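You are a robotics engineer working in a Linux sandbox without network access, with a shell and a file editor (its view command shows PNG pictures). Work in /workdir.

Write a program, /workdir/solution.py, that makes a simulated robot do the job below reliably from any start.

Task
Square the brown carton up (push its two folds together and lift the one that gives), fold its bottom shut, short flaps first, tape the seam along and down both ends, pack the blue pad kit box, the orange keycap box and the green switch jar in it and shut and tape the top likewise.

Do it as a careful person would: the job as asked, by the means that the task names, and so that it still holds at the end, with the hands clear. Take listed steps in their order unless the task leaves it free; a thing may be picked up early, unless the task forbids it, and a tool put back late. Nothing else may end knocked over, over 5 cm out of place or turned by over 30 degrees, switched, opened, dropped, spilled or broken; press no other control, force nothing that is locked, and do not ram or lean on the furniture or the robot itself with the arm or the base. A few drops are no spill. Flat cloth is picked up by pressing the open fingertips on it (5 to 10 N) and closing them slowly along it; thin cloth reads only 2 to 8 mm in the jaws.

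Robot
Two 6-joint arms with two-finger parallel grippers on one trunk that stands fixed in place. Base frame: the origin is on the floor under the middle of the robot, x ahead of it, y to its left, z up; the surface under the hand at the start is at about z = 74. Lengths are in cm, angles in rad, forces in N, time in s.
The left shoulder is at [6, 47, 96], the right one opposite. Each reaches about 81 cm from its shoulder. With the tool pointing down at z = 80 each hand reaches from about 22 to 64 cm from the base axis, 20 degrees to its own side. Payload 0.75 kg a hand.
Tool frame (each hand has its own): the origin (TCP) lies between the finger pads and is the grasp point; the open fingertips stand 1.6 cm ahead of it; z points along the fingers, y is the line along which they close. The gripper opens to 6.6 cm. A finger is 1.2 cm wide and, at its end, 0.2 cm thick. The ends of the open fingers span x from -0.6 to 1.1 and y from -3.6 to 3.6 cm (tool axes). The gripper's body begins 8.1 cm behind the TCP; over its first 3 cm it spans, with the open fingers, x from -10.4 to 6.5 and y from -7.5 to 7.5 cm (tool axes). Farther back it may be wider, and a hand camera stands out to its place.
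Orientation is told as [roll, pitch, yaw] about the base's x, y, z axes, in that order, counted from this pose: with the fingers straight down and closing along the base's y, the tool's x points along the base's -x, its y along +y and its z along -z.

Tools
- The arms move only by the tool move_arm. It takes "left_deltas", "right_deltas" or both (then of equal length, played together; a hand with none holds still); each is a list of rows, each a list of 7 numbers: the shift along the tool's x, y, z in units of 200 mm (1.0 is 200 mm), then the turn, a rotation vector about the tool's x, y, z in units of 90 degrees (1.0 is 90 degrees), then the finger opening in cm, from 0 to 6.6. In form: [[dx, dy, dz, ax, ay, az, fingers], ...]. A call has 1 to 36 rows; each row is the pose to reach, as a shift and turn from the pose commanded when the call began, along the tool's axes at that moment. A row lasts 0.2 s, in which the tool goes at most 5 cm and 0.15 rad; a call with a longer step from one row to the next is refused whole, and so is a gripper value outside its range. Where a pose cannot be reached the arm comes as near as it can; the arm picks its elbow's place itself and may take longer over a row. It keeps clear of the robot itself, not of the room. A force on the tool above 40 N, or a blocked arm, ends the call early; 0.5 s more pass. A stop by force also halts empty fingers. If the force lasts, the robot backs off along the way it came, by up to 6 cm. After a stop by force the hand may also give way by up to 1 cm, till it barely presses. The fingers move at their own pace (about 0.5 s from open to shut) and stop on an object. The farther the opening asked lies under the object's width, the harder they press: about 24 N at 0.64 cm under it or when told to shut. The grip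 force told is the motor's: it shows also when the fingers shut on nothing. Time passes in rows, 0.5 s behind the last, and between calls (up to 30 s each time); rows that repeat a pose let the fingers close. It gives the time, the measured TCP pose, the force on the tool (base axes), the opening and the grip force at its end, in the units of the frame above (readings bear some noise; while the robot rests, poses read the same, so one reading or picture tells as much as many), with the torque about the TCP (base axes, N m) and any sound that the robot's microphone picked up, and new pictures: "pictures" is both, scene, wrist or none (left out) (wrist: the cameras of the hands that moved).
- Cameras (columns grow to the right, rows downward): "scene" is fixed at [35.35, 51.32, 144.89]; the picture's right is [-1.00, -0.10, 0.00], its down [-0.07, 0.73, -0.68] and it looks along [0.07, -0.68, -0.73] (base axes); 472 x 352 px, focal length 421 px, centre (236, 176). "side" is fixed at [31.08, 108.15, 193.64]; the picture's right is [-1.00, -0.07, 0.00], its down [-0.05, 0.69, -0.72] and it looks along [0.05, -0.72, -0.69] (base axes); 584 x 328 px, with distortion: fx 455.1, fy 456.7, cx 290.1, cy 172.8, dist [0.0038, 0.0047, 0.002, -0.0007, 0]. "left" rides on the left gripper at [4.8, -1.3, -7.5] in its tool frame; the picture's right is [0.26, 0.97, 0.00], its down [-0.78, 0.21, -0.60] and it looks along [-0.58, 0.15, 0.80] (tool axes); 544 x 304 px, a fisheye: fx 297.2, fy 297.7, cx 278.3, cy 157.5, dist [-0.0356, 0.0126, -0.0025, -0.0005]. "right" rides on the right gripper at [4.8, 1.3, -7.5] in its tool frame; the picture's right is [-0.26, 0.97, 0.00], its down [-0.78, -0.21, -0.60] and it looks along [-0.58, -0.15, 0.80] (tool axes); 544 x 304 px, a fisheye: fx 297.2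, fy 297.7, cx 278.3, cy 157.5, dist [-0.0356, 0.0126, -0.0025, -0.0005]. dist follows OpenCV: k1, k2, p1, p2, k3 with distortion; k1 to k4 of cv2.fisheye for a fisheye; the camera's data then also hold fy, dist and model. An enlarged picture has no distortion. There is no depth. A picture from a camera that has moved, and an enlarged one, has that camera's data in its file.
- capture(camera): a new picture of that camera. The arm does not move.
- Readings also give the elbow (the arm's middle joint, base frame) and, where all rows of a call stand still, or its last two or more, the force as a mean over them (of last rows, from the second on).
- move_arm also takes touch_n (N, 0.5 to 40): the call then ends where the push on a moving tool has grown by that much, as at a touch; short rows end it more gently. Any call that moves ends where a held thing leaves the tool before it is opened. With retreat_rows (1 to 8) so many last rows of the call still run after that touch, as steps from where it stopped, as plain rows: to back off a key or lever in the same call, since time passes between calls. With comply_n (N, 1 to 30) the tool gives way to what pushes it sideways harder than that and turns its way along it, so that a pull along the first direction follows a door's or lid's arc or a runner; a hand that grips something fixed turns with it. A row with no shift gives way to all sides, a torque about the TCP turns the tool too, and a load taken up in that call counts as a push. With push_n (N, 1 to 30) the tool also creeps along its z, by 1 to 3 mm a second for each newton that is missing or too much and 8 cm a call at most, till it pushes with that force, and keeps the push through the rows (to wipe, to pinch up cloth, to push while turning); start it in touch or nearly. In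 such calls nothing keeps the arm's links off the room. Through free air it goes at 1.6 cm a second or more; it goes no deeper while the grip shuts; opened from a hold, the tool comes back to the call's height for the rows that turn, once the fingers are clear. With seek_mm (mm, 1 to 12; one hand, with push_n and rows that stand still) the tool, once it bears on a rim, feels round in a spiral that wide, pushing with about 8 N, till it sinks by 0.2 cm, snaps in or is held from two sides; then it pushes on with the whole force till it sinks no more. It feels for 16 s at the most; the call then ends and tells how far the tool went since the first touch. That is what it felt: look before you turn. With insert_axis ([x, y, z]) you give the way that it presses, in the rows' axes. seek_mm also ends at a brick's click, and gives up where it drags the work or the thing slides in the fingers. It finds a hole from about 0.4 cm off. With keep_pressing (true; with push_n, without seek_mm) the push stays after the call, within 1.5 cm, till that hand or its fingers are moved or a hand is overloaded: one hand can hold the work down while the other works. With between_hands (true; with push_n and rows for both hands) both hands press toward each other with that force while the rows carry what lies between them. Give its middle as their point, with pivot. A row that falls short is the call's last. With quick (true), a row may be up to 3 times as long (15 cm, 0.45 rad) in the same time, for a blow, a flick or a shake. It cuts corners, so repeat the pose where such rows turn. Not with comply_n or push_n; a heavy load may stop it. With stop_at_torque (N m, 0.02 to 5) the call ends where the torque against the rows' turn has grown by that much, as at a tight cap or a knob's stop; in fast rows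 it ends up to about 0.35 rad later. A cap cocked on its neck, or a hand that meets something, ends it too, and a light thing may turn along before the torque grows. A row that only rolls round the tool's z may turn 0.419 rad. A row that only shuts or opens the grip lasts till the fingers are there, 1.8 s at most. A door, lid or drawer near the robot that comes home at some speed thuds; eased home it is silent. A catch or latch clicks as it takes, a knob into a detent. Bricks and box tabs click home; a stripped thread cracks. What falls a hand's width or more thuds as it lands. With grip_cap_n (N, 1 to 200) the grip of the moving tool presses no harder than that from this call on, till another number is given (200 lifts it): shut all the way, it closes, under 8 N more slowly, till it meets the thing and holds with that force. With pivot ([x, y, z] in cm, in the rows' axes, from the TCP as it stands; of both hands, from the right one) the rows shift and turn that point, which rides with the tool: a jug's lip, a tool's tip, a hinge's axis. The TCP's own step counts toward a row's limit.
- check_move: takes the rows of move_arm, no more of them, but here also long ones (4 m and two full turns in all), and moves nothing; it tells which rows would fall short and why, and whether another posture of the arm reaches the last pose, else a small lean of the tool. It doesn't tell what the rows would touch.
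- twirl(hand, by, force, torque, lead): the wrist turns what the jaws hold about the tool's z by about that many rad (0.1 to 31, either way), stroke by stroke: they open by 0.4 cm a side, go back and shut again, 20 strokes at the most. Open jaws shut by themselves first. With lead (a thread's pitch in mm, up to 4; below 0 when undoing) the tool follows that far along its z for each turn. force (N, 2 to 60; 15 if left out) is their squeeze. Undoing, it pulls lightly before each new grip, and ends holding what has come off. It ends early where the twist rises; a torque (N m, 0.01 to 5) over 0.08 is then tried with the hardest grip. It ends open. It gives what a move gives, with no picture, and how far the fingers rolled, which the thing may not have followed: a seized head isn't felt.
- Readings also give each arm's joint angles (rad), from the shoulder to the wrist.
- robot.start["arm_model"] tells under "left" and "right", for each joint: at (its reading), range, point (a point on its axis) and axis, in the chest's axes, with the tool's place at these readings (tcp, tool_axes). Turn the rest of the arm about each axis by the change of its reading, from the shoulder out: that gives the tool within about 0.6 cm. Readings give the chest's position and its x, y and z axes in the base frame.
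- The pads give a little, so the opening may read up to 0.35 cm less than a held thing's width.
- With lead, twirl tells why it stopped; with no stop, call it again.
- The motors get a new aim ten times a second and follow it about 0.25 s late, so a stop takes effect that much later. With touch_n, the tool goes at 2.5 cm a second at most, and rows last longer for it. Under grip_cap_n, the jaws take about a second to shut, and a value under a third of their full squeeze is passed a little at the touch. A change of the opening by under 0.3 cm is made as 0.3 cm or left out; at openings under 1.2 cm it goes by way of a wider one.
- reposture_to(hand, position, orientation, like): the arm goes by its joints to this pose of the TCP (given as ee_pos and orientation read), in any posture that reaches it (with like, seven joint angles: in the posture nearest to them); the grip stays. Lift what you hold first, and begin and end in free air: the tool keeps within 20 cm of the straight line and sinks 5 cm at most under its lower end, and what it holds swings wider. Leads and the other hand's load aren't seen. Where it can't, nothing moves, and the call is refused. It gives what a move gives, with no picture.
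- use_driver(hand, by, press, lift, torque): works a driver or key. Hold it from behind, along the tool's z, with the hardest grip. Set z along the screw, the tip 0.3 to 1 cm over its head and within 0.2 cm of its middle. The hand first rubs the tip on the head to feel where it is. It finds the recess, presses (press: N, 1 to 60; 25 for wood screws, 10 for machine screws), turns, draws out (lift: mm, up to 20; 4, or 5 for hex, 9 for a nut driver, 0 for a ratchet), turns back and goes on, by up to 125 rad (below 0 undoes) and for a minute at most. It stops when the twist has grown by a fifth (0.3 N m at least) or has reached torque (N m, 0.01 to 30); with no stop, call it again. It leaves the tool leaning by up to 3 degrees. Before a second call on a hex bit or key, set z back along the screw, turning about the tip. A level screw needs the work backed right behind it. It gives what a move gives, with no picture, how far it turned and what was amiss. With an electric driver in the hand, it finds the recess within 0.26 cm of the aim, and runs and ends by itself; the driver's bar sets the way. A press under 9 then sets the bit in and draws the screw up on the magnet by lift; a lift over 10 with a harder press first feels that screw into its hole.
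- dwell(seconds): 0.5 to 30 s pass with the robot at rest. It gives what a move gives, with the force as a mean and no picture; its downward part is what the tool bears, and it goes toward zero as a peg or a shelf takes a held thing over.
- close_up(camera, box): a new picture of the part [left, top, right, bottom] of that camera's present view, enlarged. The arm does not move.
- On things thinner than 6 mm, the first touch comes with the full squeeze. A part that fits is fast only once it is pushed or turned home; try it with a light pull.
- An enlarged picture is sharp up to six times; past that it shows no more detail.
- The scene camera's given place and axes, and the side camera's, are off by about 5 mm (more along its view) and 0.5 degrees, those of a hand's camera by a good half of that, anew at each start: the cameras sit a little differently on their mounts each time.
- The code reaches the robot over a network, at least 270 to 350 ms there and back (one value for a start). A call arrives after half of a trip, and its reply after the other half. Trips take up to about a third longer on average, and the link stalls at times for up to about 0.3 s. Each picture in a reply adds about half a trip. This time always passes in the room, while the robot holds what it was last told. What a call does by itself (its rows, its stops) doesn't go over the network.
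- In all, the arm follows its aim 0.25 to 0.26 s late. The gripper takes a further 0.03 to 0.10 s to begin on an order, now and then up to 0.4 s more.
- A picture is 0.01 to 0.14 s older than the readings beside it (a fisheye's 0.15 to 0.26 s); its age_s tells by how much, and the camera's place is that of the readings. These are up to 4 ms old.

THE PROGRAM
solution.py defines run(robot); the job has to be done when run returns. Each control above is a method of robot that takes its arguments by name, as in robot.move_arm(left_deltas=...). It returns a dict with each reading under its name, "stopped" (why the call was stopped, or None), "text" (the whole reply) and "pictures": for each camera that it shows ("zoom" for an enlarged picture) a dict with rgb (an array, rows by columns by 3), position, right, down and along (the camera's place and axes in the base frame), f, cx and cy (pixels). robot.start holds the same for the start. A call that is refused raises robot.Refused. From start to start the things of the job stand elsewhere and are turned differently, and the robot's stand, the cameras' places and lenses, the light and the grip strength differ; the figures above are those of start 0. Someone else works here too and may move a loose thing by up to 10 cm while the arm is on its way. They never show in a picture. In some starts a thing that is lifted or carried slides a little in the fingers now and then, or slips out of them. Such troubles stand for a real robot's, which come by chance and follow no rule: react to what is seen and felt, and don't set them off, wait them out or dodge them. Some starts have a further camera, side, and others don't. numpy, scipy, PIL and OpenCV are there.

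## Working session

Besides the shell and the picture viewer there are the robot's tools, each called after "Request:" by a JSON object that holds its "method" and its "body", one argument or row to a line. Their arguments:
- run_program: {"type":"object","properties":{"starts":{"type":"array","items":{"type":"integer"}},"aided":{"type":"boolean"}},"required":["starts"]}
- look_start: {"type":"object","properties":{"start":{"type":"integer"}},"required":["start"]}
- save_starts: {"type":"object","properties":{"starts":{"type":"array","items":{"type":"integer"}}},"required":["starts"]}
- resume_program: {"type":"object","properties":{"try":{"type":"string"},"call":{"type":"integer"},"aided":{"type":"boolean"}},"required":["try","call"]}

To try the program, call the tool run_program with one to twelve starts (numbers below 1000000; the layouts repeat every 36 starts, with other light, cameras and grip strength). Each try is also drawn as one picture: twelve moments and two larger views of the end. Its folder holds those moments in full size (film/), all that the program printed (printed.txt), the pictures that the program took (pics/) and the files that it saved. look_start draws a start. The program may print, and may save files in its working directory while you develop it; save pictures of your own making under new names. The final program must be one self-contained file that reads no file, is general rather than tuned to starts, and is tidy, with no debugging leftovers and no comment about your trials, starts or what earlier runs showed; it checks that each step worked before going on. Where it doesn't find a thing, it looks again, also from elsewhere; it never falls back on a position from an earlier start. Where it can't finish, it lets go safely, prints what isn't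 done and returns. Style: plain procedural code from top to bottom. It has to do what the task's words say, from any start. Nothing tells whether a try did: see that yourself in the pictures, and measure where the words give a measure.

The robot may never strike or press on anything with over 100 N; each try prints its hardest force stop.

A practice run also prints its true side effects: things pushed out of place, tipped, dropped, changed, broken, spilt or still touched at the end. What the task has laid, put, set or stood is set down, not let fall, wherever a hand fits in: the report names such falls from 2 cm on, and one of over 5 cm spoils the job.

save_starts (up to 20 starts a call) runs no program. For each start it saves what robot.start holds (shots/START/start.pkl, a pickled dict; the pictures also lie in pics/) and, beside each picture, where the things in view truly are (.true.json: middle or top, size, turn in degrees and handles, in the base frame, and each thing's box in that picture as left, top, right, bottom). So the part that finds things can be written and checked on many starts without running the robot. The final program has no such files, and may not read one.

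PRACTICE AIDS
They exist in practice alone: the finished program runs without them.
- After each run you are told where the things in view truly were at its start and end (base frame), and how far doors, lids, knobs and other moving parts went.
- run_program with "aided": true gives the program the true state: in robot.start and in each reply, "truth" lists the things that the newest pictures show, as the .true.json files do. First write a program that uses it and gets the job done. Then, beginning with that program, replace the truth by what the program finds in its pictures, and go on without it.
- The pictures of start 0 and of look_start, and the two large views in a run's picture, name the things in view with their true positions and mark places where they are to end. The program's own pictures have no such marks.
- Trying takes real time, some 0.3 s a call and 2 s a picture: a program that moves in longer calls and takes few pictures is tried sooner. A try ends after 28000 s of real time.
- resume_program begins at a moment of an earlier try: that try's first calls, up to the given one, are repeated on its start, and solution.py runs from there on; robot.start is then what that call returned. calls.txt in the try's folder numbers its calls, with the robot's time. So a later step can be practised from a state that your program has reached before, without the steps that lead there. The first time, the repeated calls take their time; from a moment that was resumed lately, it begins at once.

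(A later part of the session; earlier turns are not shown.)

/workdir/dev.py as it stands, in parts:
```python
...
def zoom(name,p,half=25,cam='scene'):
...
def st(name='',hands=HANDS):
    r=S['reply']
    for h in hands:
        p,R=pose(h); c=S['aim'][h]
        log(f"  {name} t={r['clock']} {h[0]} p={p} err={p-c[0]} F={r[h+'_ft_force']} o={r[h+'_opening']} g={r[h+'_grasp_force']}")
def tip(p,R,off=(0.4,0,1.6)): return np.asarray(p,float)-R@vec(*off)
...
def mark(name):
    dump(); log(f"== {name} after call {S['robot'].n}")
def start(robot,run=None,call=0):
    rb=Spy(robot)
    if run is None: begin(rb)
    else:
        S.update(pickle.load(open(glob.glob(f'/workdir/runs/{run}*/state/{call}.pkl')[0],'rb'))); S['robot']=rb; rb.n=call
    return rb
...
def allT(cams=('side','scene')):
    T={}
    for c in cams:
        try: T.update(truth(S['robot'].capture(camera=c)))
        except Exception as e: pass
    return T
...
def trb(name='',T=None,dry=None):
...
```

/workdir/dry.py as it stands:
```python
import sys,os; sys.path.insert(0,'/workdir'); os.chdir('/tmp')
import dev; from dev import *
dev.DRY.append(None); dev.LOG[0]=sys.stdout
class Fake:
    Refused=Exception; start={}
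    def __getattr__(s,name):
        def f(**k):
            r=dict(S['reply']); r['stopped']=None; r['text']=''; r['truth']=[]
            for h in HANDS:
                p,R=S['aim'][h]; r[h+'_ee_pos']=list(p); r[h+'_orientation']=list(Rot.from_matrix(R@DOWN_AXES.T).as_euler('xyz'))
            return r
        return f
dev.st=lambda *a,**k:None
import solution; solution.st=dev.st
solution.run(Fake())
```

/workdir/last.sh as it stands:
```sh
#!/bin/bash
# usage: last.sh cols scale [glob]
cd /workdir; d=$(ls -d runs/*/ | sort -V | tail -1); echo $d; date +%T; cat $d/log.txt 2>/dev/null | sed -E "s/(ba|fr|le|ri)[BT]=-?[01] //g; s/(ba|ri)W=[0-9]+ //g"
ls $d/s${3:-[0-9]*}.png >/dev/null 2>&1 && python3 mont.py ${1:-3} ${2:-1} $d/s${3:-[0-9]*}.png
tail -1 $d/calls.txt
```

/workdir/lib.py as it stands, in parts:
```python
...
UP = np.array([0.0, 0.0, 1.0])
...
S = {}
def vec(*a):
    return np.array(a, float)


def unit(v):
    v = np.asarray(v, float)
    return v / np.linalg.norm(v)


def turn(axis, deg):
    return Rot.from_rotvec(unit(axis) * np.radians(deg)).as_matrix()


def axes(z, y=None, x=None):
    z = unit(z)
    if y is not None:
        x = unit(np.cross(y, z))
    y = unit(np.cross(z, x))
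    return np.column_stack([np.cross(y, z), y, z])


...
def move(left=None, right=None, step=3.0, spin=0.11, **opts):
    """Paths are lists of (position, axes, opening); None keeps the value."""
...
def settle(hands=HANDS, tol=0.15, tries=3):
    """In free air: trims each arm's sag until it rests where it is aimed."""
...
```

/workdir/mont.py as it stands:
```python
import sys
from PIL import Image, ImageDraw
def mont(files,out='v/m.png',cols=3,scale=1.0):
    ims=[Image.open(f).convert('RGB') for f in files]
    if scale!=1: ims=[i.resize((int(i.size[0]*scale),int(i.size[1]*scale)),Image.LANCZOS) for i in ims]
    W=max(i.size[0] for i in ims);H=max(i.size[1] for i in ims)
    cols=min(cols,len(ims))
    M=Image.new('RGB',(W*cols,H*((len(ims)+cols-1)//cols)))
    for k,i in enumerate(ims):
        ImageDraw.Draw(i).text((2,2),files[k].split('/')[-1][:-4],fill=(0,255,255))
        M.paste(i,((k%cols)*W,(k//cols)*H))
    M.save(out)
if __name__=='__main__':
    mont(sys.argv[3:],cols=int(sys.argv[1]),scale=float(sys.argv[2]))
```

```bash
cd /workdir && ./last.sh 3 0.8 | cut -c1-250
```

```text
runs/022_start6/
18:48:38
start: c=[36.12 -1.48 86.6 ] u=[-1.    0.01  0.  ] w=[-0. -0. -1.] leW=89 
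pinch: c=[36.12 -1.48 86.7 ] u=[-1.    0.01  0.  ] w=[-0. -0. -1.] leW=89 
sweep: c=[43.07 -3.28 86.7 ] u=[-1.    0.03  0.  ] w=[-0. -0. -1.] leW=62 riB=4 
down 2: c=[44.27 -3.98 86.7 ] u=[-1.    0.03  0.  ] w=[-0. -0. -1.] baB=-2 leW=57 riB=6 
   t=178.1 l p=[28.33 -0.31 95.41] err=[-0.3  -0.02  0.11] F=[-0.7, -2.5, 4.2] o=0.0 g=23.1
  released: c=[43.67 -3.68 86.7 ] u=[-1.    0.03  0.  ] w=[-0. -0. -1.] baB=-2 leW=60 riB=3 
down 0: c=[45.05 -4.58 86.7 ] u=[-1.    0.02  0.  ] w=[-0. -0. -1.] baB=-2 leW=53 riB=5 
   t=183.2 l p=[28.57 -0.35 93.36] err=[-0.06 -0.06  0.06] F=[-0.8, -1.2, 4.3] o=0.0 g=23.2
  released: c=[43.85 -3.78 86.7 ] u=[-1.    0.02  0.  ] w=[-0. -0. -1.] baB=-2 leW=59 riB=3 
down -1.5: c=[45.25 -4.78 86.6 ] u=[-1.    0.02  0.  ] w=[-0. -0. -1.] baB=-2 leW=52 riB=6 
   t=188.7 l p=[28.83 -0.61 92.66] err=[ 0.2  -0.32  0.86] F=[1.1, -3.0, 12.8] o=0.0 g=22.8
  released: c=[43.65 -3.68 86.7 ] u=[-1.    0.02  0.  ] w=[-0. -0. -1.] leW=60 riB=2 
down -3: c=[45.15 -4.98 86.6 ] u=[-1.    0.02  0.  ] w=[-0. -0. -1.] baB=-2 baT=2 frT=-2 leW=53 riB=6 
   t=194.6 l p=[28.96 -0.95 92.65] err=[ 0.33 -0.66  2.35] F=[-1.8, 1.2, 22.3] o=0.0 g=22.5
  released: c=[43.55 -3.68 86.7 ] u=[-1.    0.02  0.  ] w=[-0. -0. -1.] baB=-2 leW=60 riB=2 
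pinch: c=[39.42 -2.08 86.6 ] u=[-1.    0.01  0.  ] w=[-0. -0. -1.] baB=-2 leW=77 
sweep: c=[37.96 -3.66 86.6 ] u=[-1.    0.07  0.  ] w=[-0. -0. -1.] baB=-2 frB=-5 frT=-2 leB=14 leW=57 
down: c=[39.31 -2.17 86.6 ] u=[-1.   -0.04  0.  ] w=[-0. -0. -1.] baT=-7 frB=-4 frT=7 leB=8 leT=-3 leW=44 
   t=222.5 r p=[45.38 -3.03 96.07] err=[ 2.33 -0.48  4.37] F=[11.6, 0.1, 36.0] o=0.0 g=20.0
released: c=[39.25 -2.08 86.6 ] u=[-1.   -0.02  0.  ] w=[-0. -0. -1.] leW=74 
== shorts after call 154
154 227.0 s close_up
```

View /workdir/v/m.png

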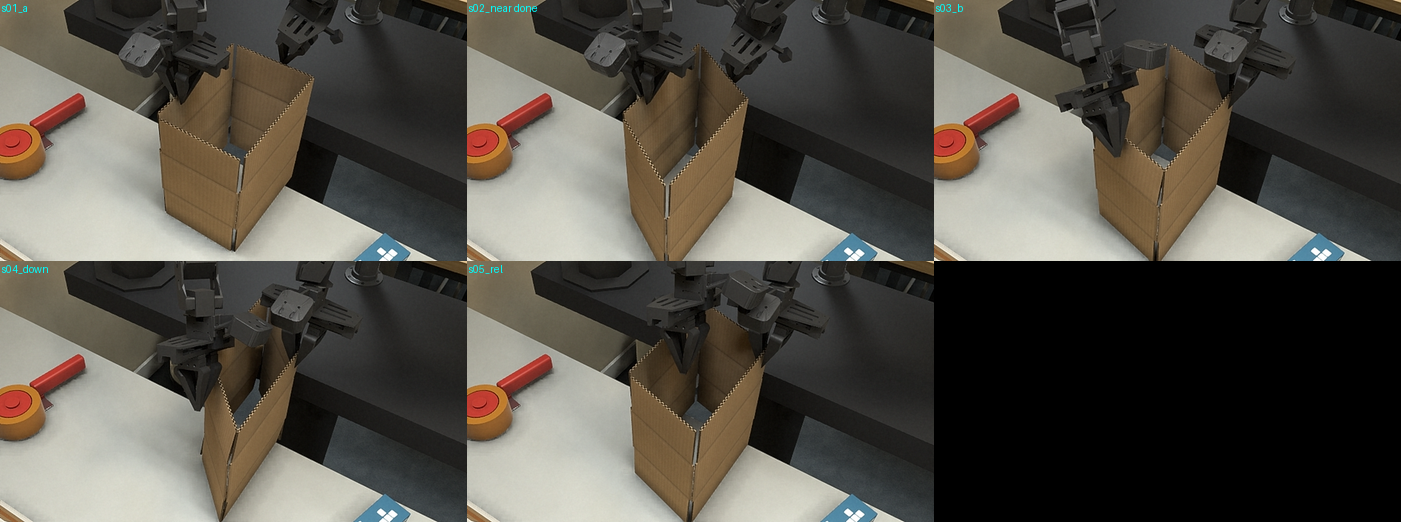

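```bash
cd /workdir
cat >> dev.py <<'E'
def lean(f,fwd,left):
    """tool z, pointing down, forward and left by these angles"""
    return unit(np.tan(np.radians(fwd))*f+np.tan(np.radians(left))*np.cross(UP,f)-UP)
E
cat > solution.py <<'E'
import sys; sys.path.insert(0,'/workdir')
from dev import *
def run(robot):
    robot=start(robot,'020',94)
    Z=lambda n: zoom(n,(36,-2,92),22,'side')
    c,u,n,w=trb('start',dry=((36.1,-1.5,86.6),(-1,0,0),(0,0,-1)))
    f=-u; l=np.cross(UP,f); rim=91.65
    P=lambda a,b,h: vec(c[0],c[1],rim+h)+a*f+b*l
    R=axes(lean(f,0,0),y=l)
    move(right=[(P(0,-7.7,11),R,5),(P(0,-7.7,5),R)]); move(right=[(None,None,0)]*3); trb('pinch')
    g=vec(36,-7,0)
    path=[]
    for t in (.25,.5,.75,1):
        M=turn(UP,90*t); path.append((P(0,0,5)+t*vec(g[0]-c[0],g[1]-c[1],0)-7.7*M@l,M@R))
    move(right=path,step=2); trb('yawed')
    p,R=S['aim']['right']
    move(right=[(None,None,3)]*2+[(p+5.5*UP,R)])
    c,u,n,w=trb('free',dry=((36,-7,86.6),(0,-1,0),(0,0,-1)))
    mark('along y')
    def H(side,d,h,le=38,g=0):
        inw=side*u
        R=axes(np.sin(np.radians(le))*inw-np.cos(np.radians(le))*UP,x=-inw)
        return (tip(vec(c[0],c[1],rim+h)+(d-11.35)*inw,R),R,g)
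    B=lambda *a:dict(left=[H(1,*x) for x in a],right=[H(-1,*x) for x in a])
    move(**B((-4,11),(-2.5,5.5))); settle(); Z('a')
    for d,h in ((1.5,5.5),(3.5,4),(4,2),(4,0),(3.8,-1.5),(3.5,-2.5)):
        move(**B((d,h)),step=1); trb(f'at {d} {h}'); st('')
        if h in (4,0,-2.5): Z('f')
        move(**B((d-1.5,h+3),(-1,6.5))); trb('  released')
        move(**B((0,5.5),(min(d,3),max(h,4))),step=1.5)
    move(**B((2,9))); trb('end'); Z('end')
    mark('shorts')
E
python3 dry.py | grep LIMIT
```

```text
  LIMIT right ['far'] [43.7 -7.  99.4] [ 0.81  0.81  0.53  0.    1.8  -0.76] 59.7
  LIMIT right ['far'] [ 43.19  -8.07 102.28] [ 0.8   0.71  0.6   0.03  1.79 -0.77] 59.3
```

Request:
{"method": "resume_program", "body": {
  "try": "020_start6",
  "call": 94,
  "aided": true
}}

```text
start 6: the program ran to its end; ended at 230 s after 67 calls; force stops 0; side effects: none; picture: runs/023_start6/film.png
truly, at the start (base frame, cm): brown carton middle [47.3, -4.0, 74.2], turned -90.0 degrees; blue pad kit box middle [37.4, 24.0, 75.9], turned 142.0 degrees; brown carton inside top [42.8, -4.0, 81.8], turned -90.0 degrees; orange keycap box middle [49.8, 21.0, 75.3], turned -90.0 degrees; green switch jar middle [60.3, 19.0, 76.2], turned -90.0 degrees; brown carton front bottom flap middle [38.4, -4.0, 74.2], turned to 0.0 degrees (shut 90.0, open 0.0); brown carton left bottom flap middle [38.8, -0.5, 74.8], turned to 0.0 degrees (shut 90.0, open 0.0); brown carton back bottom flap middle [38.4, -19.0, 75.1], turned to 0.0 degrees (shut 90.0, open 0.0); brown carton left wall middle [47.3, -0.5, 74.8], turned to 2.0 degrees (shut 90.0, open 0.0); brown carton right bottom flap middle [38.8, -22.5, 74.4], turned to -0.0 degrees (shut 90.0, open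 0.0); brown carton back wall middle [47.3, -19.0, 75.1], turned to 178.0 degrees (shut 90.0, open 0.0); brown carton right wall middle [47.3, -22.5, 74.4], turned to 2.0 degrees (shut 90.0, open 0.0); brown carton left top flap middle [55.8, -0.5, 74.8], turned to 0.0 degrees (shut 90.0, open 0.0); brown carton front top flap middle [56.2, -4.0, 74.2], turned to 0.0 degrees (shut 90.0, open 0.0); brown carton back top flap middle [56.2, -19.0, 75.1], turned to 0.0 degrees (shut 90.0, open 0.0); green plug middle [48.4, 48.5, 74.5], turned -90.0 degrees
truly, at the end (base frame, cm): brown carton middle [28.8, -7.5, 86.6], turned -52.0 degrees; blue pad kit box middle [37.8, 27.7, 75.9], turned 165.0 degrees; brown carton inside top [34.9, -2.8, 91.1], turned -52.0 degrees; orange keycap box middle [50.8, 28.2, 75.3], turned -91.0 degrees; green switch jar middle [60.3, 19.0, 76.2], turned -90.0 degrees; brown carton left bottom flap middle [29.5, 2.9, 95.1], turned to 1.2 degrees (shut 90.0, open 0.0); brown carton right bottom flap middle [43.1, -14.7, 95.1], turned to 1.2 degrees (shut 90.0, open 0.0); brown carton front bottom flap middle [28.8, -7.6, 95.5], turned to -1.1 degrees (shut 90.0, open 0.0); brown carton back bottom flap middle [43.9, -4.3, 95.5], turned to -1.3 degrees (shut 90.0, open 0.0); brown carton left wall middle [29.5, 2.9, 86.6], turned to 63.2 degrees (shut 90.0, open 0.0); brown carton right wall middle [43.2, -14.8, 86.6], turned to 63.2 degrees (shut 90.0, open 0.0); brown carton back wall middle [43.8, -4.3, 86.6], turned to 116.8 degrees (shut 90.0, open 0.0); brown carton left top flap middle [29.5, 2.9, 78.2], turned to 1.1 degrees (shut 90.0, open 0.0); brown carton right top flap middle [43.1, -14.8, 78.2], turned to -0.0 degrees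 (shut 90.0, open 0.0); brown carton front top flap middle [28.8, -7.5, 77.8], turned to -0.3 degrees (shut 90.0, open 0.0); brown carton back top flap middle [43.8, -4.4, 77.8], turned to 0.6 degrees (shut 90.0, open 0.0)
truly, parts that move: brown carton front bottom flap turns from 90 (shut) to 0 (open) degrees: 0 at the start, -1.9 to 0 on the way, -1.1 at the end; brown carton left bottom flap turns from 90 (shut) to 0 (open) degrees: 0 at the start, 0 to 6 on the way, 1.2 at the end; brown carton back bottom flap turns from 90 (shut) to 0 (open) degrees: 0 at the start, -2.2 to 0.3 on the way, -1.3 at the end; brown carton left wall turns from 90 (shut) to 0 (open) degrees: 2 at the start, 2 to 89.3 on the way, 63.2 at the end; brown carton right bottom flap turns from 90 (shut) to 0 (open) degrees: -0 at the start, -0 to 6.4 on the way, 1.2 at the end; brown carton back wall turns from 90 (shut) to 0 (open) degrees: 178 at the start, 90.7 to 178 on the way, 116.8 at the end; brown carton right wall turns from 90 (shut) to 0 (open) degrees: 2 at the start, 2 to 89.3 on the way, 63.2 at the end; brown carton left top flap turns from 90 (shut) to 0 (open) degrees: 0 at the start, 0 to 1.3 on the way, 1.1 at the end
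```

```bash
cd /workdir && ./last.sh 3 0.8 | cut -c1-250
```

```text
runs/023_start6/
18:56:50
start: c=[36.12 -1.48 86.6 ] u=[-1.    0.01  0.  ] w=[-0. -0. -1.] leW=89 
pinch: c=[36.12 -1.58 86.6 ] u=[-1.    0.01  0.  ] w=[-0. -0. -1.] leW=89 
yawed: c=[36.08 -4.35 86.7 ] u=[-0.02 -1.    0.  ] w=[-0. -0. -1.] leW=82 
  LIMIT right ['far'] [43.7  -7.08 99.4 ] [ 0.81  0.8   0.54  0.    1.8  -0.75] 59.7
free: c=[36.08 -4.45 86.6 ] u=[-0.02 -1.    0.  ] w=[-0. -0. -1.] leW=82 
== along y after call 106
  LIMIT right ['far'] [ 43.17  -7.97 102.28] [ 0.8   0.72  0.6   0.03  1.8  -0.75] 59.4
at 1.5 5.5: c=[37.84 -0.54 86.6 ] u=[ 0.4  -0.92  0.  ] w=[-0. -0. -1.] baB=-2 frB=-2 leB=5 leW=58 riB=6 
   t=186.2 l p=[36.59  6.32 98.61] err=[ 0.3   0.26 -0.05] F=[-4.8, 7.8, -1.4] o=0.0 g=22.7
   t=186.2 r p=[ 35.85 -14.9   98.86] err=[-0.02  0.07  0.2 ] F=[-5.7, -5.7, -0.5] o=0.0 g=20.1
  released: c=[37.82 -1.59 86.6 ] u=[ 0.34 -0.94  0.  ] w=[-0. -0. -1.] baB=-2 frB=-2 leB=2 leW=67 
at 3.5 4: c=[34.91  1.31 86.6 ] u=[ 0.64 -0.77  0.  ] w=[-0. -0. -1.] frB=-2 leB=4 leW=42 riB=3 
   t=192.3 l p=[36.41  4.38 97.02] err=[ 0.16  0.32 -0.14] F=[-5.7, 7.9, -0.5] o=0.0 g=22.8
   t=192.3 r p=[ 36.   -12.87  97.56] err=[0.09 0.1  0.4 ] F=[-5.5, -5.6, 0.7] o=0.0 g=20.4
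  released: c=[34.57 -3.45 86.72] u=[ 0.64 -0.76  0.03] w=[ 0.02 -0.02 -1.  ] leW=63 riB=2 
at 4 2: c=[34.35  1.7  86.6 ] u=[ 0.68 -0.74  0.  ] w=[-0. -0. -1.] baB=-2 frB=-2 leB=5 leW=39 riB=3 
   t=199.6 l p=[36.59  3.59 95.71] err=[0.35 0.03 0.55] F=[-4.9, 7.8, 5.0] o=0.0 g=22.5
   t=199.6 r p=[ 36.18 -12.49  95.55] err=[ 0.26 -0.02  0.39] F=[-1.5, -5.5, 5.8] o=0.0 g=20.3
  released: c=[34.74 -2.06 86.6 ] u=[ 0.62 -0.79  0.  ] w=[-0. -0. -1.] leW=65 
at 4 0: c=[34.18  1.98 86.6 ] u=[ 0.69 -0.73  0.  ] w=[-0. -0. -1.] leB=2 leW=38 riB=2 
   t=206.4 l p=[36.52  3.78 93.36] err=[0.28 0.22 0.2 ] F=[0.9, 1.2, 4.9] o=0.0 g=22.9
   t=206.4 r p=[ 36.3  -12.28  93.65] err=[0.38 0.19 0.49] F=[1.9, -0.9, 3.9] o=0.0 g=20.8
  released: c=[34.61 -1.99 86.6 ] u=[ 0.64 -0.77  0.  ] w=[-0. -0. -1.] leW=64 riB=2 
at 3.8 -1.5: c=[34.54  2.01 86.6 ] u=[ 0.69 -0.72  0.  ] w=[-0. -0. -1.] frB=-2 frT=-4 leB=2 leW=37 riB=2 
   t=214.3 l p=[36.82  3.69 93.31] err=[ 0.58 -0.07  1.65] F=[-0.5, 5.2, 16.1] o=0.0 g=22.5
   t=214.3 r p=[ 36.64 -12.35  92.96] err=[0.73 0.32 1.3 ] F=[2.2, -2.2, 13.9] o=0.0 g=20.2
  released: c=[34.47 -3.17 86.6 ] u=[ 0.63 -0.78  0.  ] w=[-0. -0. -1.] leW=64 
at 3.5 -2.5: c=[34.57  2.09 86.6 ] u=[ 0.7  -0.71  0.  ] w=[-0. -0. -1.] frT=-7 leB=2 leW=36 riB=2 
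   t=221.6 l p=[36.74  3.63 93.31] err=[ 0.49 -0.43  2.65] F=[-1.2, 5.4, 19.9] o=0.0 g=23.0
   t=221.6 r p=[ 36.75 -12.27  92.91] err=[0.84 0.7  2.25] F=[1.1, -4.2, 20.1] o=0.0 g=20.5
  released: c=[34.34 -2.51 86.6 ] u=[ 0.65 -0.76  0.  ] w=[-0. -0. -1.] leW=62 
end: c=[34.84 -2.76 86.6 ] u=[ 0.62 -0.79  0.  ] w=[-0. -0. -1.] leW=63 
== shorts after call 161
161 230.0 s close_up
```

View /workdir/v/m.png

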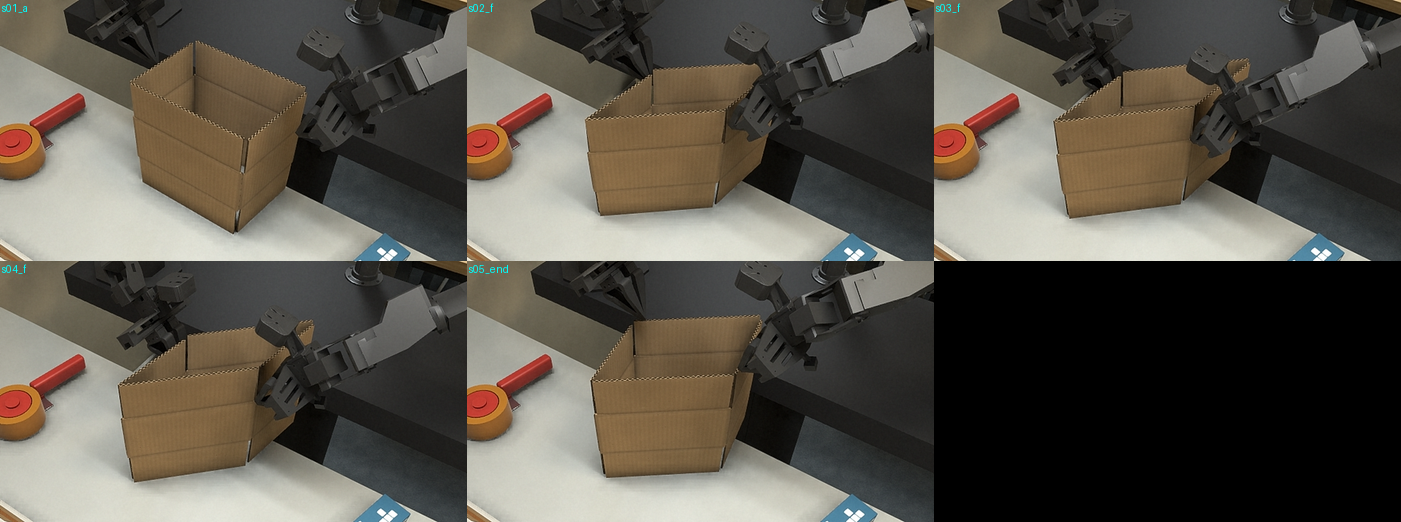

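```bash
cd /workdir
cat > solution.py <<'E'
import sys; sys.path.insert(0,'/workdir')
from dev import *
def run(robot):
    robot=start(robot,'023',106)
    Z=lambda n: zoom(n,(36,-4,92),20,'side')
    c,u,n,w=trb('free',dry=((36,-4.5,86.6),(0,-1,0),(0,0,-1)))
    c=c+u*1.04; rim=91.65
    def H(side,d,h,le=38,g=6.6):
        inw=side*u
        R=axes(np.sin(np.radians(le))*inw-np.cos(np.radians(le))*UP,x=-inw)
        return (tip(vec(c[0],c[1],rim+h)+(d-11.35)*inw,R),R,g)
    B=lambda *a:dict(left=[H(1,*x) for x in a],right=[H(-1,*x) for x in a])
    move(**B((-4,11),(-2.5,6))); settle(); Z('a')
    for d,h in ((-1,6),(-.5,6),(0,6),(.5,6),(1,6),(2,5.7),(3,5)):
        move(**B((d,h)),step=1); trb(f'at {d} {h}')
    st(''); Z('b')
    for d,h in ((4,4),(4.3,2),(4.3,0),(4,-1.5),(3.6,-2.5)):
        move(**B((d,h)),step=1); trb(f'at {d} {h}'); st('')
        if h in (0,-2.5): Z('f')
        move(**B((d,h+3),(3,8.5))); trb('  released')
    Z('end')
    mark('shorts')
E
python3 dry.py | grep LIMIT
```

```text
  LIMIT right ['far'] [ 43.19  -8.04 102.28] [ 0.8   0.72  0.6   0.03  1.79 -0.76] 59.3
```

Request:
{"method": "resume_program", "body": {
  "try": "023_start6",
  "call": 106,
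  "aided": true
}}

```text
start 6: the program ran to its end; ended at 232 s after 63 calls; force stops 1, the hardest at 40 N; side effects: none; picture: runs/024_start6/film.png
truly, at the start (base frame, cm): brown carton middle [47.3, -4.0, 74.2], turned -90.0 degrees; blue pad kit box middle [37.4, 24.0, 75.9], turned 142.0 degrees; brown carton inside top [42.8, -4.0, 81.8], turned -90.0 degrees; orange keycap box middle [49.8, 21.0, 75.3], turned -90.0 degrees; green switch jar middle [60.3, 19.0, 76.2], turned -90.0 degrees; brown carton front bottom flap middle [38.4, -4.0, 74.2], turned to 0.0 degrees (shut 90.0, open 0.0); brown carton left bottom flap middle [38.8, -0.5, 74.8], turned to 0.0 degrees (shut 90.0, open 0.0); brown carton back bottom flap middle [38.4, -19.0, 75.1], turned to 0.0 degrees (shut 90.0, open 0.0); brown carton left wall middle [47.3, -0.5, 74.8], turned to 2.0 degrees (shut 90.0, open 0.0); brown carton right bottom flap middle [38.8, -22.5, 74.4], turned to -0.0 degrees (shut 90.0, open 0.0); brown carton back wall middle [47.3, -19.0, 75.1], turned to 178.0 degrees (shut 90.0, open 0.0); brown carton right wall middle [47.3, -22.5, 74.4], turned to 2.0 degrees (shut 90.0, open 0.0); brown carton left top flap middle [55.8, -0.5, 74.8], turned to 0.0 degrees (shut 90.0, open 0.0); brown carton front top flap middle [56.2, -4.0, 74.2], turned to 0.0 degrees (shut 90.0, open 0.0); brown carton back top flap middle [56.2, -19.0, 75.1], turned to 0.0 degrees (shut 90.0, open 0.0); green plug middle [48.4, 48.5, 74.5], turned -90.0 degrees
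truly, at the end (base frame, cm): brown carton middle [30.7, -8.2, 86.6], turned -58.0 degrees; blue pad kit box middle [37.8, 27.7, 75.9], turned 165.0 degrees; brown carton inside top [37.2, -4.1, 91.1], turned -58.0 degrees; orange keycap box middle [50.8, 28.2, 75.3], turned -91.0 degrees; green switch jar middle [60.3, 19.0, 76.2], turned -90.0 degrees; brown carton left bottom flap middle [32.5, 1.5, 95.1], turned to 1.4 degrees (shut 90.0, open 0.0); brown carton front bottom flap middle [30.7, -8.2, 95.5], turned to -0.7 degrees (shut 90.0, open 0.0); brown carton right bottom flap middle [44.3, -18.7, 94.9], turned to -20.9 degrees (shut 90.0, open 0.0); brown carton back bottom flap middle [46.1, -7.5, 95.5], turned to -1.2 degrees (shut 90.0, open 0.0); brown carton left wall middle [32.5, 1.6, 86.6], turned to 59.6 degrees (shut 90.0, open 0.0); brown carton right wall middle [44.2, -17.4, 86.6], turned to 59.6 degrees (shut 90.0, open 0.0); brown carton back wall middle [46.0, -7.5, 86.6], turned to 120.4 degrees (shut 90.0, open 0.0); brown carton left top flap middle [32.5, 1.7, 78.2], turned to -1.3 degrees (shut 90.0, open 0.0); brown carton front top flap middle [30.7, -8.3, 77.8], turned to -0.9 degrees (shut 90.0, open 0.0); brown carton right top flap middle [44.2, -17.4, 78.2], turned to 0.1 degrees (shut 90.0, open 0.0); brown carton back top flap middle [46.0, -7.5, 77.8], turned to 0.3 degrees (shut 90.0, open 0.0)
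truly, parts that move: brown carton front bottom flap turns from 90 (shut) to 0 (open) degrees: 0 at the start, -6.2 to 0 on the way, -0.7 at the end; brown carton left bottom flap turns from 90 (shut) to 0 (open) degrees: 0 at the start, 0 to 8.7 on the way, 1.4 at the end; brown carton back bottom flap turns from 90 (shut) to 0 (open) degrees: 0 at the start, -3.9 to 0.3 on the way, -1.2 at the end; brown carton left wall turns from 90 (shut) to 0 (open) degrees: 2 at the start, 2 to 89.3 on the way, 59.6 at the end; brown carton right bottom flap turns from 90 (shut) to 0 (open) degrees: -0 at the start, -44.7 to 7.2 on the way, -20.9 at the end; brown carton back wall turns from 90 (shut) to 0 (open) degrees: 178 at the start, 90.7 to 178 on the way, 120.4 at the end; brown carton right wall turns from 90 (shut) to 0 (open) degrees: 2 at the start, 2 to 89.3 on the way, 59.6 at the end; brown carton left top flap turns from 90 (shut) to 0 (open) degrees: 0 at the start, -4.9 to 1.3 on the way, -1.3 at the end
```

```bash
cd /workdir && ./last.sh 3 0.8 | cut -c1-250
```

```text
runs/024_start6/
19:04:21
free: c=[36.08 -4.45 86.6 ] u=[-0.02 -1.    0.  ] w=[-0. -0. -1.] leW=82 
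  LIMIT right ['far'] [ 43.17  -8.04 102.28] [ 0.8   0.71  0.6   0.03  1.79 -0.76] 59.3
at -1 6: c=[36.18 -4.3  86.6 ] u=[ 0. -1.  0.] w=[-0. -0. -1.] leW=82 
at -0.5 6: c=[36.14 -4.23 86.6 ] u=[ 0.1  -0.99  0.  ] w=[-0. -0. -1.] leW=82 
at 0 6: c=[36.12 -4.28 86.6 ] u=[ 0.12 -0.99  0.  ] w=[-0. -0. -1.] leB=4 leW=82 riB=4 
at 0.5 6: c=[36.11 -4.2  86.6 ] u=[ 0.13 -0.99  0.  ] w=[-0. -0. -1.] leB=7 leW=82 riB=7 
at 1 6: c=[35.07 -2.5  86.67] u=[ 0.39 -0.92  0.  ] w=[ 0.01 -0.   -1.  ] leB=6 leW=68 riB=5 
at 2 5.7: c=[32.31 -1.18 86.62] u=[ 0.59 -0.81  0.01] w=[ 0.01 -0.01 -1.  ] leB=5 leW=55 riB=4 
at 3 5: c=[31.22 -0.36 86.66] u=[ 0.68 -0.73  0.02] w=[ 0.02 -0.01 -1.  ] leB=4 leW=48 riB=3 
   t=199.3 l p=[36.7   4.02 98.23] err=[0.46 0.5  0.07] F=[-5.2, 9.0, 1.1] o=6.57 g=0.6
   t=199.3 r p=[ 36.23 -14.52  98.59] err=[ 0.35 -0.01  0.43] F=[-3.7, -6.8, -0.1] o=6.57 g=0.0
at 4 4: c=[31.05  0.51 86.6 ] u=[ 0.72 -0.7   0.  ] w=[-0. -0. -1.] baB=-3 baT=-3 frB=-2 leB=5 leW=41 riB=6 
   t=202.1 l p=[36.72  2.81 97.78] err=[0.5  0.29 0.62] F=[-6.1, 9.7, 4.0] o=6.61 g=0.5
   t=202.1 r p=[ 36.76 -13.84  97.81] err=[ 0.86 -0.33  0.65] F=[-2.3, -7.6, 1.2] o=6.57 g=0.1
  released: c=[31.73  0.34 88.94] u=[ 0.66 -0.75 -0.09] w=[ 0.1   0.21 -0.97] baB=-2 leB=3 leW=55 
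at 4.3 2: c=[31.27  1.99 86.71] u=[ 0.7  -0.71  0.  ] w=[ 0.01  0.01 -1.  ] baB=-4 baT=-2 frB=-4 frT=8 leB=6 leT=-5 leW=34 riB=-5 
   t=207.3 l p=[36.82  2.55 96.52] err=[0.61 0.33 1.36] F=[0.8, 3.5, 15.3] o=6.61 g=0.5
   t=207.3 r p=[ 37.01 -12.26  99.28] err=[1.11 0.95 4.12] F=[-0.2, -4.8, 30.0] o=6.57 g=0.1
  released: c=[31.32 -0.32 89.55] u=[ 0.62 -0.77 -0.17] w=[ 0.07  0.26 -0.96] baB=-2 frT=2 leB=2 leW=58 
  STOPPED 149 stopped in row 9 (right hand): the force on the tool passed its limit at 40 N (the readings are from after the
at 4.3 0: c=[30.96  2.77 86.97] u=[ 0.66 -0.75 -0.01] w=[ 0.02  0.03 -1.  ] baB=-4 frB=-6 frT=4 leB=8 leT=-2 leW=32 
   t=213.3 l p=[36.11  2.19 95.72] err=[0. 0. 0.] F=[1.3, -0.9, -0.5] o=6.57 g=0.2
   t=213.3 r p=[ 35.62 -10.75 100.21] err=[0. 0. 0.] F=[0.2, 0.6, 0.8] o=6.61 g=0.1
  released: c=[32.65 -0.03 89.49] u=[ 0.63 -0.77 -0.11] w=[ 0.15  0.27 -0.95] leW=60 
at 4 -1.5: c=[31.65  3.63 88.11] u=[ 0.69 -0.72 -0.07] w=[ 0.04  0.13 -0.99] baT=-5 frT=2 leB=2 leW=27 riB=-45 
   t=220.4 l p=[36.45  2.26 94.65] err=[ 0.23 -0.26  2.99] F=[-1.3, 2.5, 12.7] o=6.61 g=0.2
   t=220.4 r p=[ 36.11 -12.33  92.77] err=[0.21 1.18 1.11] F=[0.9, 0.6, 13.4] o=6.61 g=0.2
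  released: c=[33.73 -4.69 87.34] u=[ 0.62 -0.78  0.  ] w=[-0.13 -0.1  -0.99] leW=55 riB=-21 
at 3.6 -2.5: c=[37.86 -3.65 86.6 ] u=[ 0.54 -0.84  0.  ] w=[-0. -0. -1.] frB=-2 frT=-8 leW=57 riB=-21 
   t=227.1 l p=[37.25  3.28 92.77] err=[1.02 0.36 2.11] F=[0.9, 2.8, 9.0] o=6.57 g=0.0
   t=227.1 r p=[ 36.86 -12.91  92.97] err=[0.97 1.   2.31] F=[-0.6, -5.1, 24.3] o=6.61 g=0.1
  released: c=[37.22 -4.14 86.6 ] u=[ 0.53 -0.85  0.  ] w=[-0. -0. -1.] leW=60 riB=-21 
== shorts after call 169
169 231.6 s close_up
```

View /workdir/v/m.png

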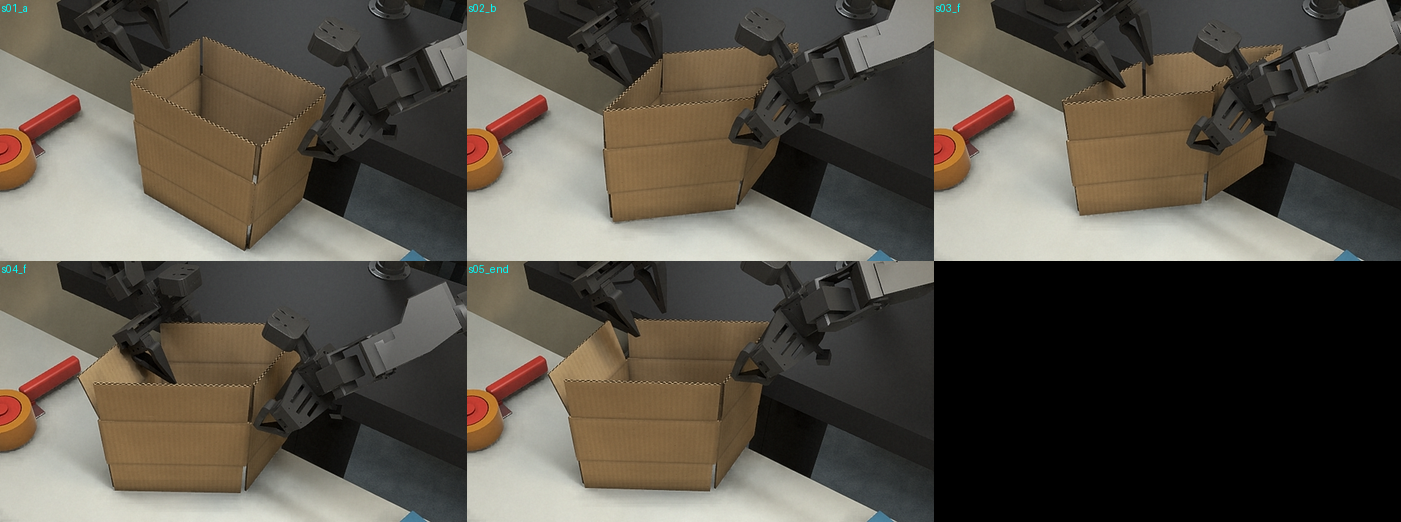

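```bash
cd /workdir
cat > solution.py <<'E'
import sys; sys.path.insert(0,'/workdir')
from dev import *
def run(robot):
    robot=start(robot,'023',106)
    Z=lambda n: zoom(n,(36,-4,92),20,'side')
    c,u,n,w=trb('free',dry=((36,-4.5,86.6),(0,-1,0),(0,0,-1)))
    c=c+u*1.04; rim=91.65
    def H(side,d,h,le,mode):
        inw=side*u
        z=np.sin(np.radians(le))*inw-np.cos(np.radians(le))*UP
        if mode=='x': R=axes(z,x=-inw); return (tip(vec(c[0],c[1],rim+h)+(d-11.35)*inw,R),R,0)
        R=axes(z,x=(-1,0,0))
        if mode=='y': return (tip(vec(c[0],c[1],rim+h)+(d-11.35)*inw,R),R,0)
        g=4; return (tip(vec(c[0],c[1],rim+h)+(d-11.35)*inw,R,(0.4,side*g/2,1.6)),R,g)
    B=lambda *a:dict(left=[H(1,*x) for x in a],right=[H(-1,*x) for x in a])
    move(**B((-5,11,50,'y'),(-2.5,-4,50,'y'))); settle(); Z('a')
    for d in (-.3,0.2,.7,1.2):
        move(**B((d,-4,50,'y')),step=1); r=trb(f'wall y {d}')
        if abs(r[1][0])>0.15: break
    st('')
    move(**B((d,-2,50,'y')),step=1); trb('lift'); move(**B((d,-4,50,'y')),step=1)
    move(**B((-3,-4,50,'y'),(-3,6,40,'y'))); trb('free')
    for d in (-.3,0.2,.7,1.2,1.8):
        move(**B((d,6,40,'y')),step=1); r=trb(f'flap y {d}')
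        if abs(r[1][0])>0.2: break
    Z('b')
    move(**B((-3,6,40,'y'),(-3,-4,50,'x'))); trb('free')
    for d in (-.3,0.2,.7,1.2):
        move(**B((d,-4,50,'x')),step=1); r=trb(f'wall x {d}')
        if abs(r[1][0])>0.25: break
    Z('c')
E
python3 dry.py | grep LIMIT
```

```text
  LIMIT right ['far'] [ 43.24  -8.08 102.25] [ 0.79  0.77  0.51  0.06  1.86 -0.67] 59.8
```

Request:
{"method": "resume_program", "body": {
  "try": "023_start6",
  "call": 106,
  "aided": true
}}

```text
start 6: the program ran to its end; ended at 210 s after 35 calls; force stops 0; side effects: none; picture: runs/025_start6/film.png
truly, at the start (base frame, cm): brown carton middle [47.3, -4.0, 74.2], turned -90.0 degrees; blue pad kit box middle [37.4, 24.0, 75.9], turned 142.0 degrees; brown carton inside top [42.8, -4.0, 81.8], turned -90.0 degrees; orange keycap box middle [49.8, 21.0, 75.3], turned -90.0 degrees; green switch jar middle [60.3, 19.0, 76.2], turned -90.0 degrees; brown carton front bottom flap middle [38.4, -4.0, 74.2], turned to 0.0 degrees (shut 90.0, open 0.0); brown carton left bottom flap middle [38.8, -0.5, 74.8], turned to 0.0 degrees (shut 90.0, open 0.0); brown carton back bottom flap middle [38.4, -19.0, 75.1], turned to 0.0 degrees (shut 90.0, open 0.0); brown carton left wall middle [47.3, -0.5, 74.8], turned to 2.0 degrees (shut 90.0, open 0.0); brown carton right bottom flap middle [38.8, -22.5, 74.4], turned to -0.0 degrees (shut 90.0, open 0.0); brown carton back wall middle [47.3, -19.0, 75.1], turned to 178.0 degrees (shut 90.0, open 0.0); brown carton right wall middle [47.3, -22.5, 74.4], turned to 2.0 degrees (shut 90.0, open 0.0); brown carton left top flap middle [55.8, -0.5, 74.8], turned to 0.0 degrees (shut 90.0, open 0.0); brown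 carton front top flap middle [56.2, -4.0, 74.2], turned to 0.0 degrees (shut 90.0, open 0.0); brown carton back top flap middle [56.2, -19.0, 75.1], turned to 0.0 degrees (shut 90.0, open 0.0); green plug middle [48.4, 48.5, 74.5], turned -90.0 degrees
truly, at the end (base frame, cm): brown carton middle [31.5, -5.2, 86.6], turned -69.0 degrees; blue pad kit box middle [37.8, 27.7, 75.9], turned 165.0 degrees; brown carton inside top [38.6, -2.4, 91.1], turned -69.0 degrees; orange keycap box middle [50.8, 28.2, 75.3], turned -91.0 degrees; green switch jar middle [60.3, 19.0, 76.2], turned -90.0 degrees; brown carton left wall middle [35.2, 5.1, 86.6], turned to 67.4 degrees (shut 90.0, open 0.0); brown carton left bottom flap middle [35.2, 5.1, 95.1], turned to -0.0 degrees (shut 90.0, open 0.0); brown carton right wall middle [43.1, -15.8, 86.6], turned to 67.4 degrees (shut 90.0, open 0.0); brown carton right bottom flap middle [43.1, -15.8, 95.1], turned to -0.0 degrees (shut 90.0, open 0.0); brown carton left top flap middle [35.2, 5.0, 78.2], turned to 1.3 degrees (shut 90.0, open 0.0); brown carton right top flap middle [43.1, -15.8, 78.2], turned to -0.0 degrees (shut 90.0, open 0.0); brown carton front bottom flap middle [31.5, -5.2, 95.5], turned to 0.0 degrees (shut 90.0, open 0.0); brown carton back wall middle [46.8, -5.4, 86.6], turned to 112.6 degrees (shut 90.0, open 0.0); brown carton front top flap middle [31.5, -5.2, 77.8], turned to 0.2 degrees (shut 90.0, open 0.0); brown carton back bottom flap middle [46.8, -5.4, 95.5], turned to -0.1 degrees (shut 90.0, open 0.0); brown carton back top flap middle [46.8, -5.5, 77.8], turned to 0.7 degrees (shut 90.0, open 0.0)
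truly, parts that move: brown carton front bottom flap turns from 90 (shut) to 0 (open) degrees: 0 at the start, 0 to 0 on the way, 0 at the end; brown carton left bottom flap turns from 90 (shut) to 0 (open) degrees: 0 at the start, 0 to 0 on the way, -0 at the end; brown carton back bottom flap turns from 90 (shut) to 0 (open) degrees: 0 at the start, -0.1 to 0 on the way, -0.1 at the end; brown carton left wall turns from 90 (shut) to 0 (open) degrees: 2 at the start, 2 to 82 on the way, 67.4 at the end; brown carton right bottom flap turns from 90 (shut) to 0 (open) degrees: -0 at the start, -0 to -0 on the way, -0 at the end; brown carton back wall turns from 90 (shut) to 0 (open) degrees: 178 at the start, 98 to 178 on the way, 112.6 at the end; brown carton right wall turns from 90 (shut) to 0 (open) degrees: 2 at the start, 2 to 82 on the way, 67.4 at the end; brown carton left top flap turns from 90 (shut) to 0 (open) degrees: 0 at the start, 0 to 1.3 on the way, 1.3 at the end
```

```bash
cd /workdir && ./last.sh 3 0.8 | cut -c1-250
```

```text
runs/025_start6/
19:07:21
free: c=[36.08 -4.45 86.6 ] u=[-0.02 -1.    0.  ] w=[-0. -0. -1.] leW=82 
  LIMIT right ['far'] [ 43.23  -8.08 102.25] [ 0.79  0.76  0.51  0.06  1.86 -0.67] 59.8
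wall y -0.3: c=[36.18 -4.25 86.6 ] u=[-0.02 -1.    0.  ] w=[-0. -0. -1.] leW=82 
wall y 0.2: c=[36.8  -3.92 86.6 ] u=[ 0.14 -0.99  0.  ] w=[-0. -0. -1.] leW=80 
wall y 0.7: c=[38.52 -2.59 86.6 ] u=[ 0.34 -0.94  0.  ] w=[-0. -0. -1.] leW=69 
   t=192.1 l p=[37.    6.75 88.65] err=[ 0.3   0.37 -0.02] F=[-6.6, 6.6, 1.8] o=0.0 g=22.7
   t=192.1 r p=[ 36.51 -17.26  89.08] err=[0.29 0.11 0.4 ] F=[-4.6, -5.9, 1.8] o=0.0 g=20.0
lift: c=[38.52 -2.59 86.6 ] u=[ 0.34 -0.94  0.  ] w=[-0. -0. -1.] leW=69 
free: c=[38.66 -2.43 86.6 ] u=[ 0.36 -0.93  0.  ] w=[-0. -0. -1.] leW=67 
flap y -0.3: c=[38.66 -2.43 86.6 ] u=[ 0.36 -0.93  0.  ] w=[-0. -0. -1.] leW=67 
free: c=[38.66 -2.43 86.6 ] u=[ 0.36 -0.93  0.  ] w=[-0. -0. -1.] leW=67 
wall x -0.3: c=[38.66 -2.43 86.6 ] u=[ 0.36 -0.93  0.  ] w=[-0. -0. -1.] leW=67 
141 210.1 s close_up
```

```bash
cd /workdir && cat > solution.py <<'E'
import sys; sys.path.insert(0,'/workdir')
from dev import *
def run(robot):
    robot=start(robot,'023',106)
    Z=lambda n: zoom(n,(36,-4,92),20,'side')
    rim=91.65
    def look(name):
        T=allT(); c,u,n,w=trb(name,T,dry=((36,-4.5,86.6),(0,-1,0),(0,0,-1)))
        th=T['brown carton left wall']['now'] if T else 90
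        return c+u*7.5*np.cos(np.radians(th)),u
    c,u=look('start')
    def H(side,d,h,le,mode):
        inw=side*u
        z=np.sin(np.radians(le))*inw-np.cos(np.radians(le))*UP
        q=vec(c[0],c[1],rim+h)+(d-11.35)*inw
        R=axes(z,x=np.cross(u,UP))
        if mode=='y': return (tip(q,R),R,0)
        g=4; return (tip(q,R,(0.4,side*g/2,1.6)),R,g)
    B=lambda *a:dict(left=[H(1,*x) for x in a],right=[H(-1,*x) for x in a])
    move(**B((-8,12,40,'y')))
    for name,h,le,mode in (('end',-3,85,'y'),('end20',-3,70,'y'),('pad',6,20,'p')):
        move(**B((-4,10 if mode=='p' else h,le,mode),(-2,10 if mode=='p' else h,le,mode),(-2,h,le,mode))); settle(); Z(name)
        u0=u
        for d in (-.3,0.2,.7,1.2,2,3)[:6 if mode=='p' else 4]:
            move(**B((d,h,le,mode)),step=1); r=trb(f'{name} {d}')
            if np.linalg.norm(r[1]-u0)>0.07: break
        st('')
        if mode!='p':
            move(**B((d,h+2,le,mode)),step=1); trb('lift'); move(**B((d,h,le,mode)),step=1)
            move(**B((-3,h,le,mode))); c,u=look('free')
    Z('c')
E
python3 dry.py | grep LIMIT
```

```text
  LIMIT right ['far'] [ 43.24  -8.19 102.32] [ 0.79  0.76  0.51  0.05  1.86 -0.66] 59.8
```

Request:
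{"method": "resume_program", "body": {
  "try": "023_start6",
  "call": 106,
  "aided": true
}}

```text
start 6: the program ran to its end; ended at 239 s after 73 calls; force stops 0; side effects: carton left bottom is still touched; carton right bottom is still touched; carton does not stay where it was left; picture: runs/026_start6/film.png
truly, at the start (base frame, cm): brown carton middle [47.3, -4.0, 74.2], turned -90.0 degrees; blue pad kit box middle [37.4, 24.0, 75.9], turned 142.0 degrees; brown carton inside top [42.8, -4.0, 81.8], turned -90.0 degrees; orange keycap box middle [49.8, 21.0, 75.3], turned -90.0 degrees; green switch jar middle [60.3, 19.0, 76.2], turned -90.0 degrees; brown carton front bottom flap middle [38.4, -4.0, 74.2], turned to 0.0 degrees (shut 90.0, open 0.0); brown carton left bottom flap middle [38.8, -0.5, 74.8], turned to 0.0 degrees (shut 90.0, open 0.0); brown carton back bottom flap middle [38.4, -19.0, 75.1], turned to 0.0 degrees (shut 90.0, open 0.0); brown carton left wall middle [47.3, -0.5, 74.8], turned to 2.0 degrees (shut 90.0, open 0.0); brown carton right bottom flap middle [38.8, -22.5, 74.4], turned to -0.0 degrees (shut 90.0, open 0.0); brown carton back wall middle [47.3, -19.0, 75.1], turned to 178.0 degrees (shut 90.0, open 0.0); brown carton right wall middle [47.3, -22.5, 74.4], turned to 2.0 degrees (shut 90.0, open 0.0); brown carton left top flap middle [55.8, -0.5, 74.8], turned to 0.0 degrees (shut 90.0, open 0.0); brown carton front top flap middle [56.2, -4.0, 74.2], turned to 0.0 degrees (shut 90.0, open 0.0); brown carton back top flap middle [56.2, -19.0, 75.1], turned to 0.0 degrees (shut 90.0, open 0.0); green plug middle [48.4, 48.5, 74.5], turned -90.0 degrees
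truly, at the end (base frame, cm): brown carton middle [29.3, -4.0, 86.7], turned -104.0 degrees; blue pad kit box middle [37.8, 27.7, 75.9], turned 165.0 degrees; brown carton inside top [36.7, -5.9, 91.2], turned -104.0 degrees; orange keycap box middle [50.8, 28.2, 75.3], turned -91.0 degrees; green switch jar middle [60.3, 19.0, 76.2], turned -90.0 degrees; brown carton left bottom flap middle [39.3, 3.9, 95.0], turned to 18.9 degrees (shut 90.0, open 0.0); brown carton right bottom flap middle [34.3, -15.2, 95.0], turned to 20.7 degrees (shut 90.0, open 0.0); brown carton back bottom flap middle [44.3, -7.5, 95.6], turned to -0.1 degrees (shut 90.0, open 0.0); brown carton front bottom flap middle [29.3, -4.0, 95.6], turned to 0.0 degrees (shut 90.0, open 0.0); brown carton left wall middle [39.6, 5.1, 86.8], turned to 91.3 degrees (shut 90.0, open 0.0); brown carton right wall middle [34.0, -16.5, 86.7], turned to 91.3 degrees (shut 90.0, open 0.0); brown carton back wall middle [44.3, -7.5, 86.8], turned to 88.7 degrees (shut 90.0, open 0.0); brown carton left top flap middle [39.6, 5.0, 78.3], turned to 1.2 degrees (shut 90.0, open 0.0); brown carton right top flap middle [34.0, -16.5, 78.2], turned to -0.0 degrees (shut 90.0, open 0.0); brown carton back top flap middle [44.2, -7.4, 77.9], turned to 0.9 degrees (shut 90.0, open 0.0); brown carton front top flap middle [29.3, -4.0, 77.9], turned to 0.0 degrees (shut 90.0, open 0.0)
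truly, parts that move: brown carton front bottom flap turns from 90 (shut) to 0 (open) degrees: 0 at the start, 0 to 0 on the way, 0 at the end; brown carton left bottom flap turns from 90 (shut) to 0 (open) degrees: 0 at the start, 0 to 18.9 on the way, 18.9 at the end; brown carton back bottom flap turns from 90 (shut) to 0 (open) degrees: 0 at the start, -0.1 to 0 on the way, -0.1 at the end; brown carton left wall turns from 90 (shut) to 0 (open) degrees: 2 at the start, 2 to 111.4 on the way, 91.3 at the end; brown carton right bottom flap turns from 90 (shut) to 0 (open) degrees: -0 at the start, -0 to 20.7 on the way, 20.7 at the end; brown carton back wall turns from 90 (shut) to 0 (open) degrees: 178 at the start, 68.6 to 178 on the way, 88.7 at the end; brown carton right wall turns from 90 (shut) to 0 (open) degrees: 2 at the start, 2 to 111.4 on the way, 91.3 at the end; brown carton left top flap turns from 90 (shut) to 0 (open) degrees: 0 at the start, 0 to 1.3 on the way, 1.2 at the end
```

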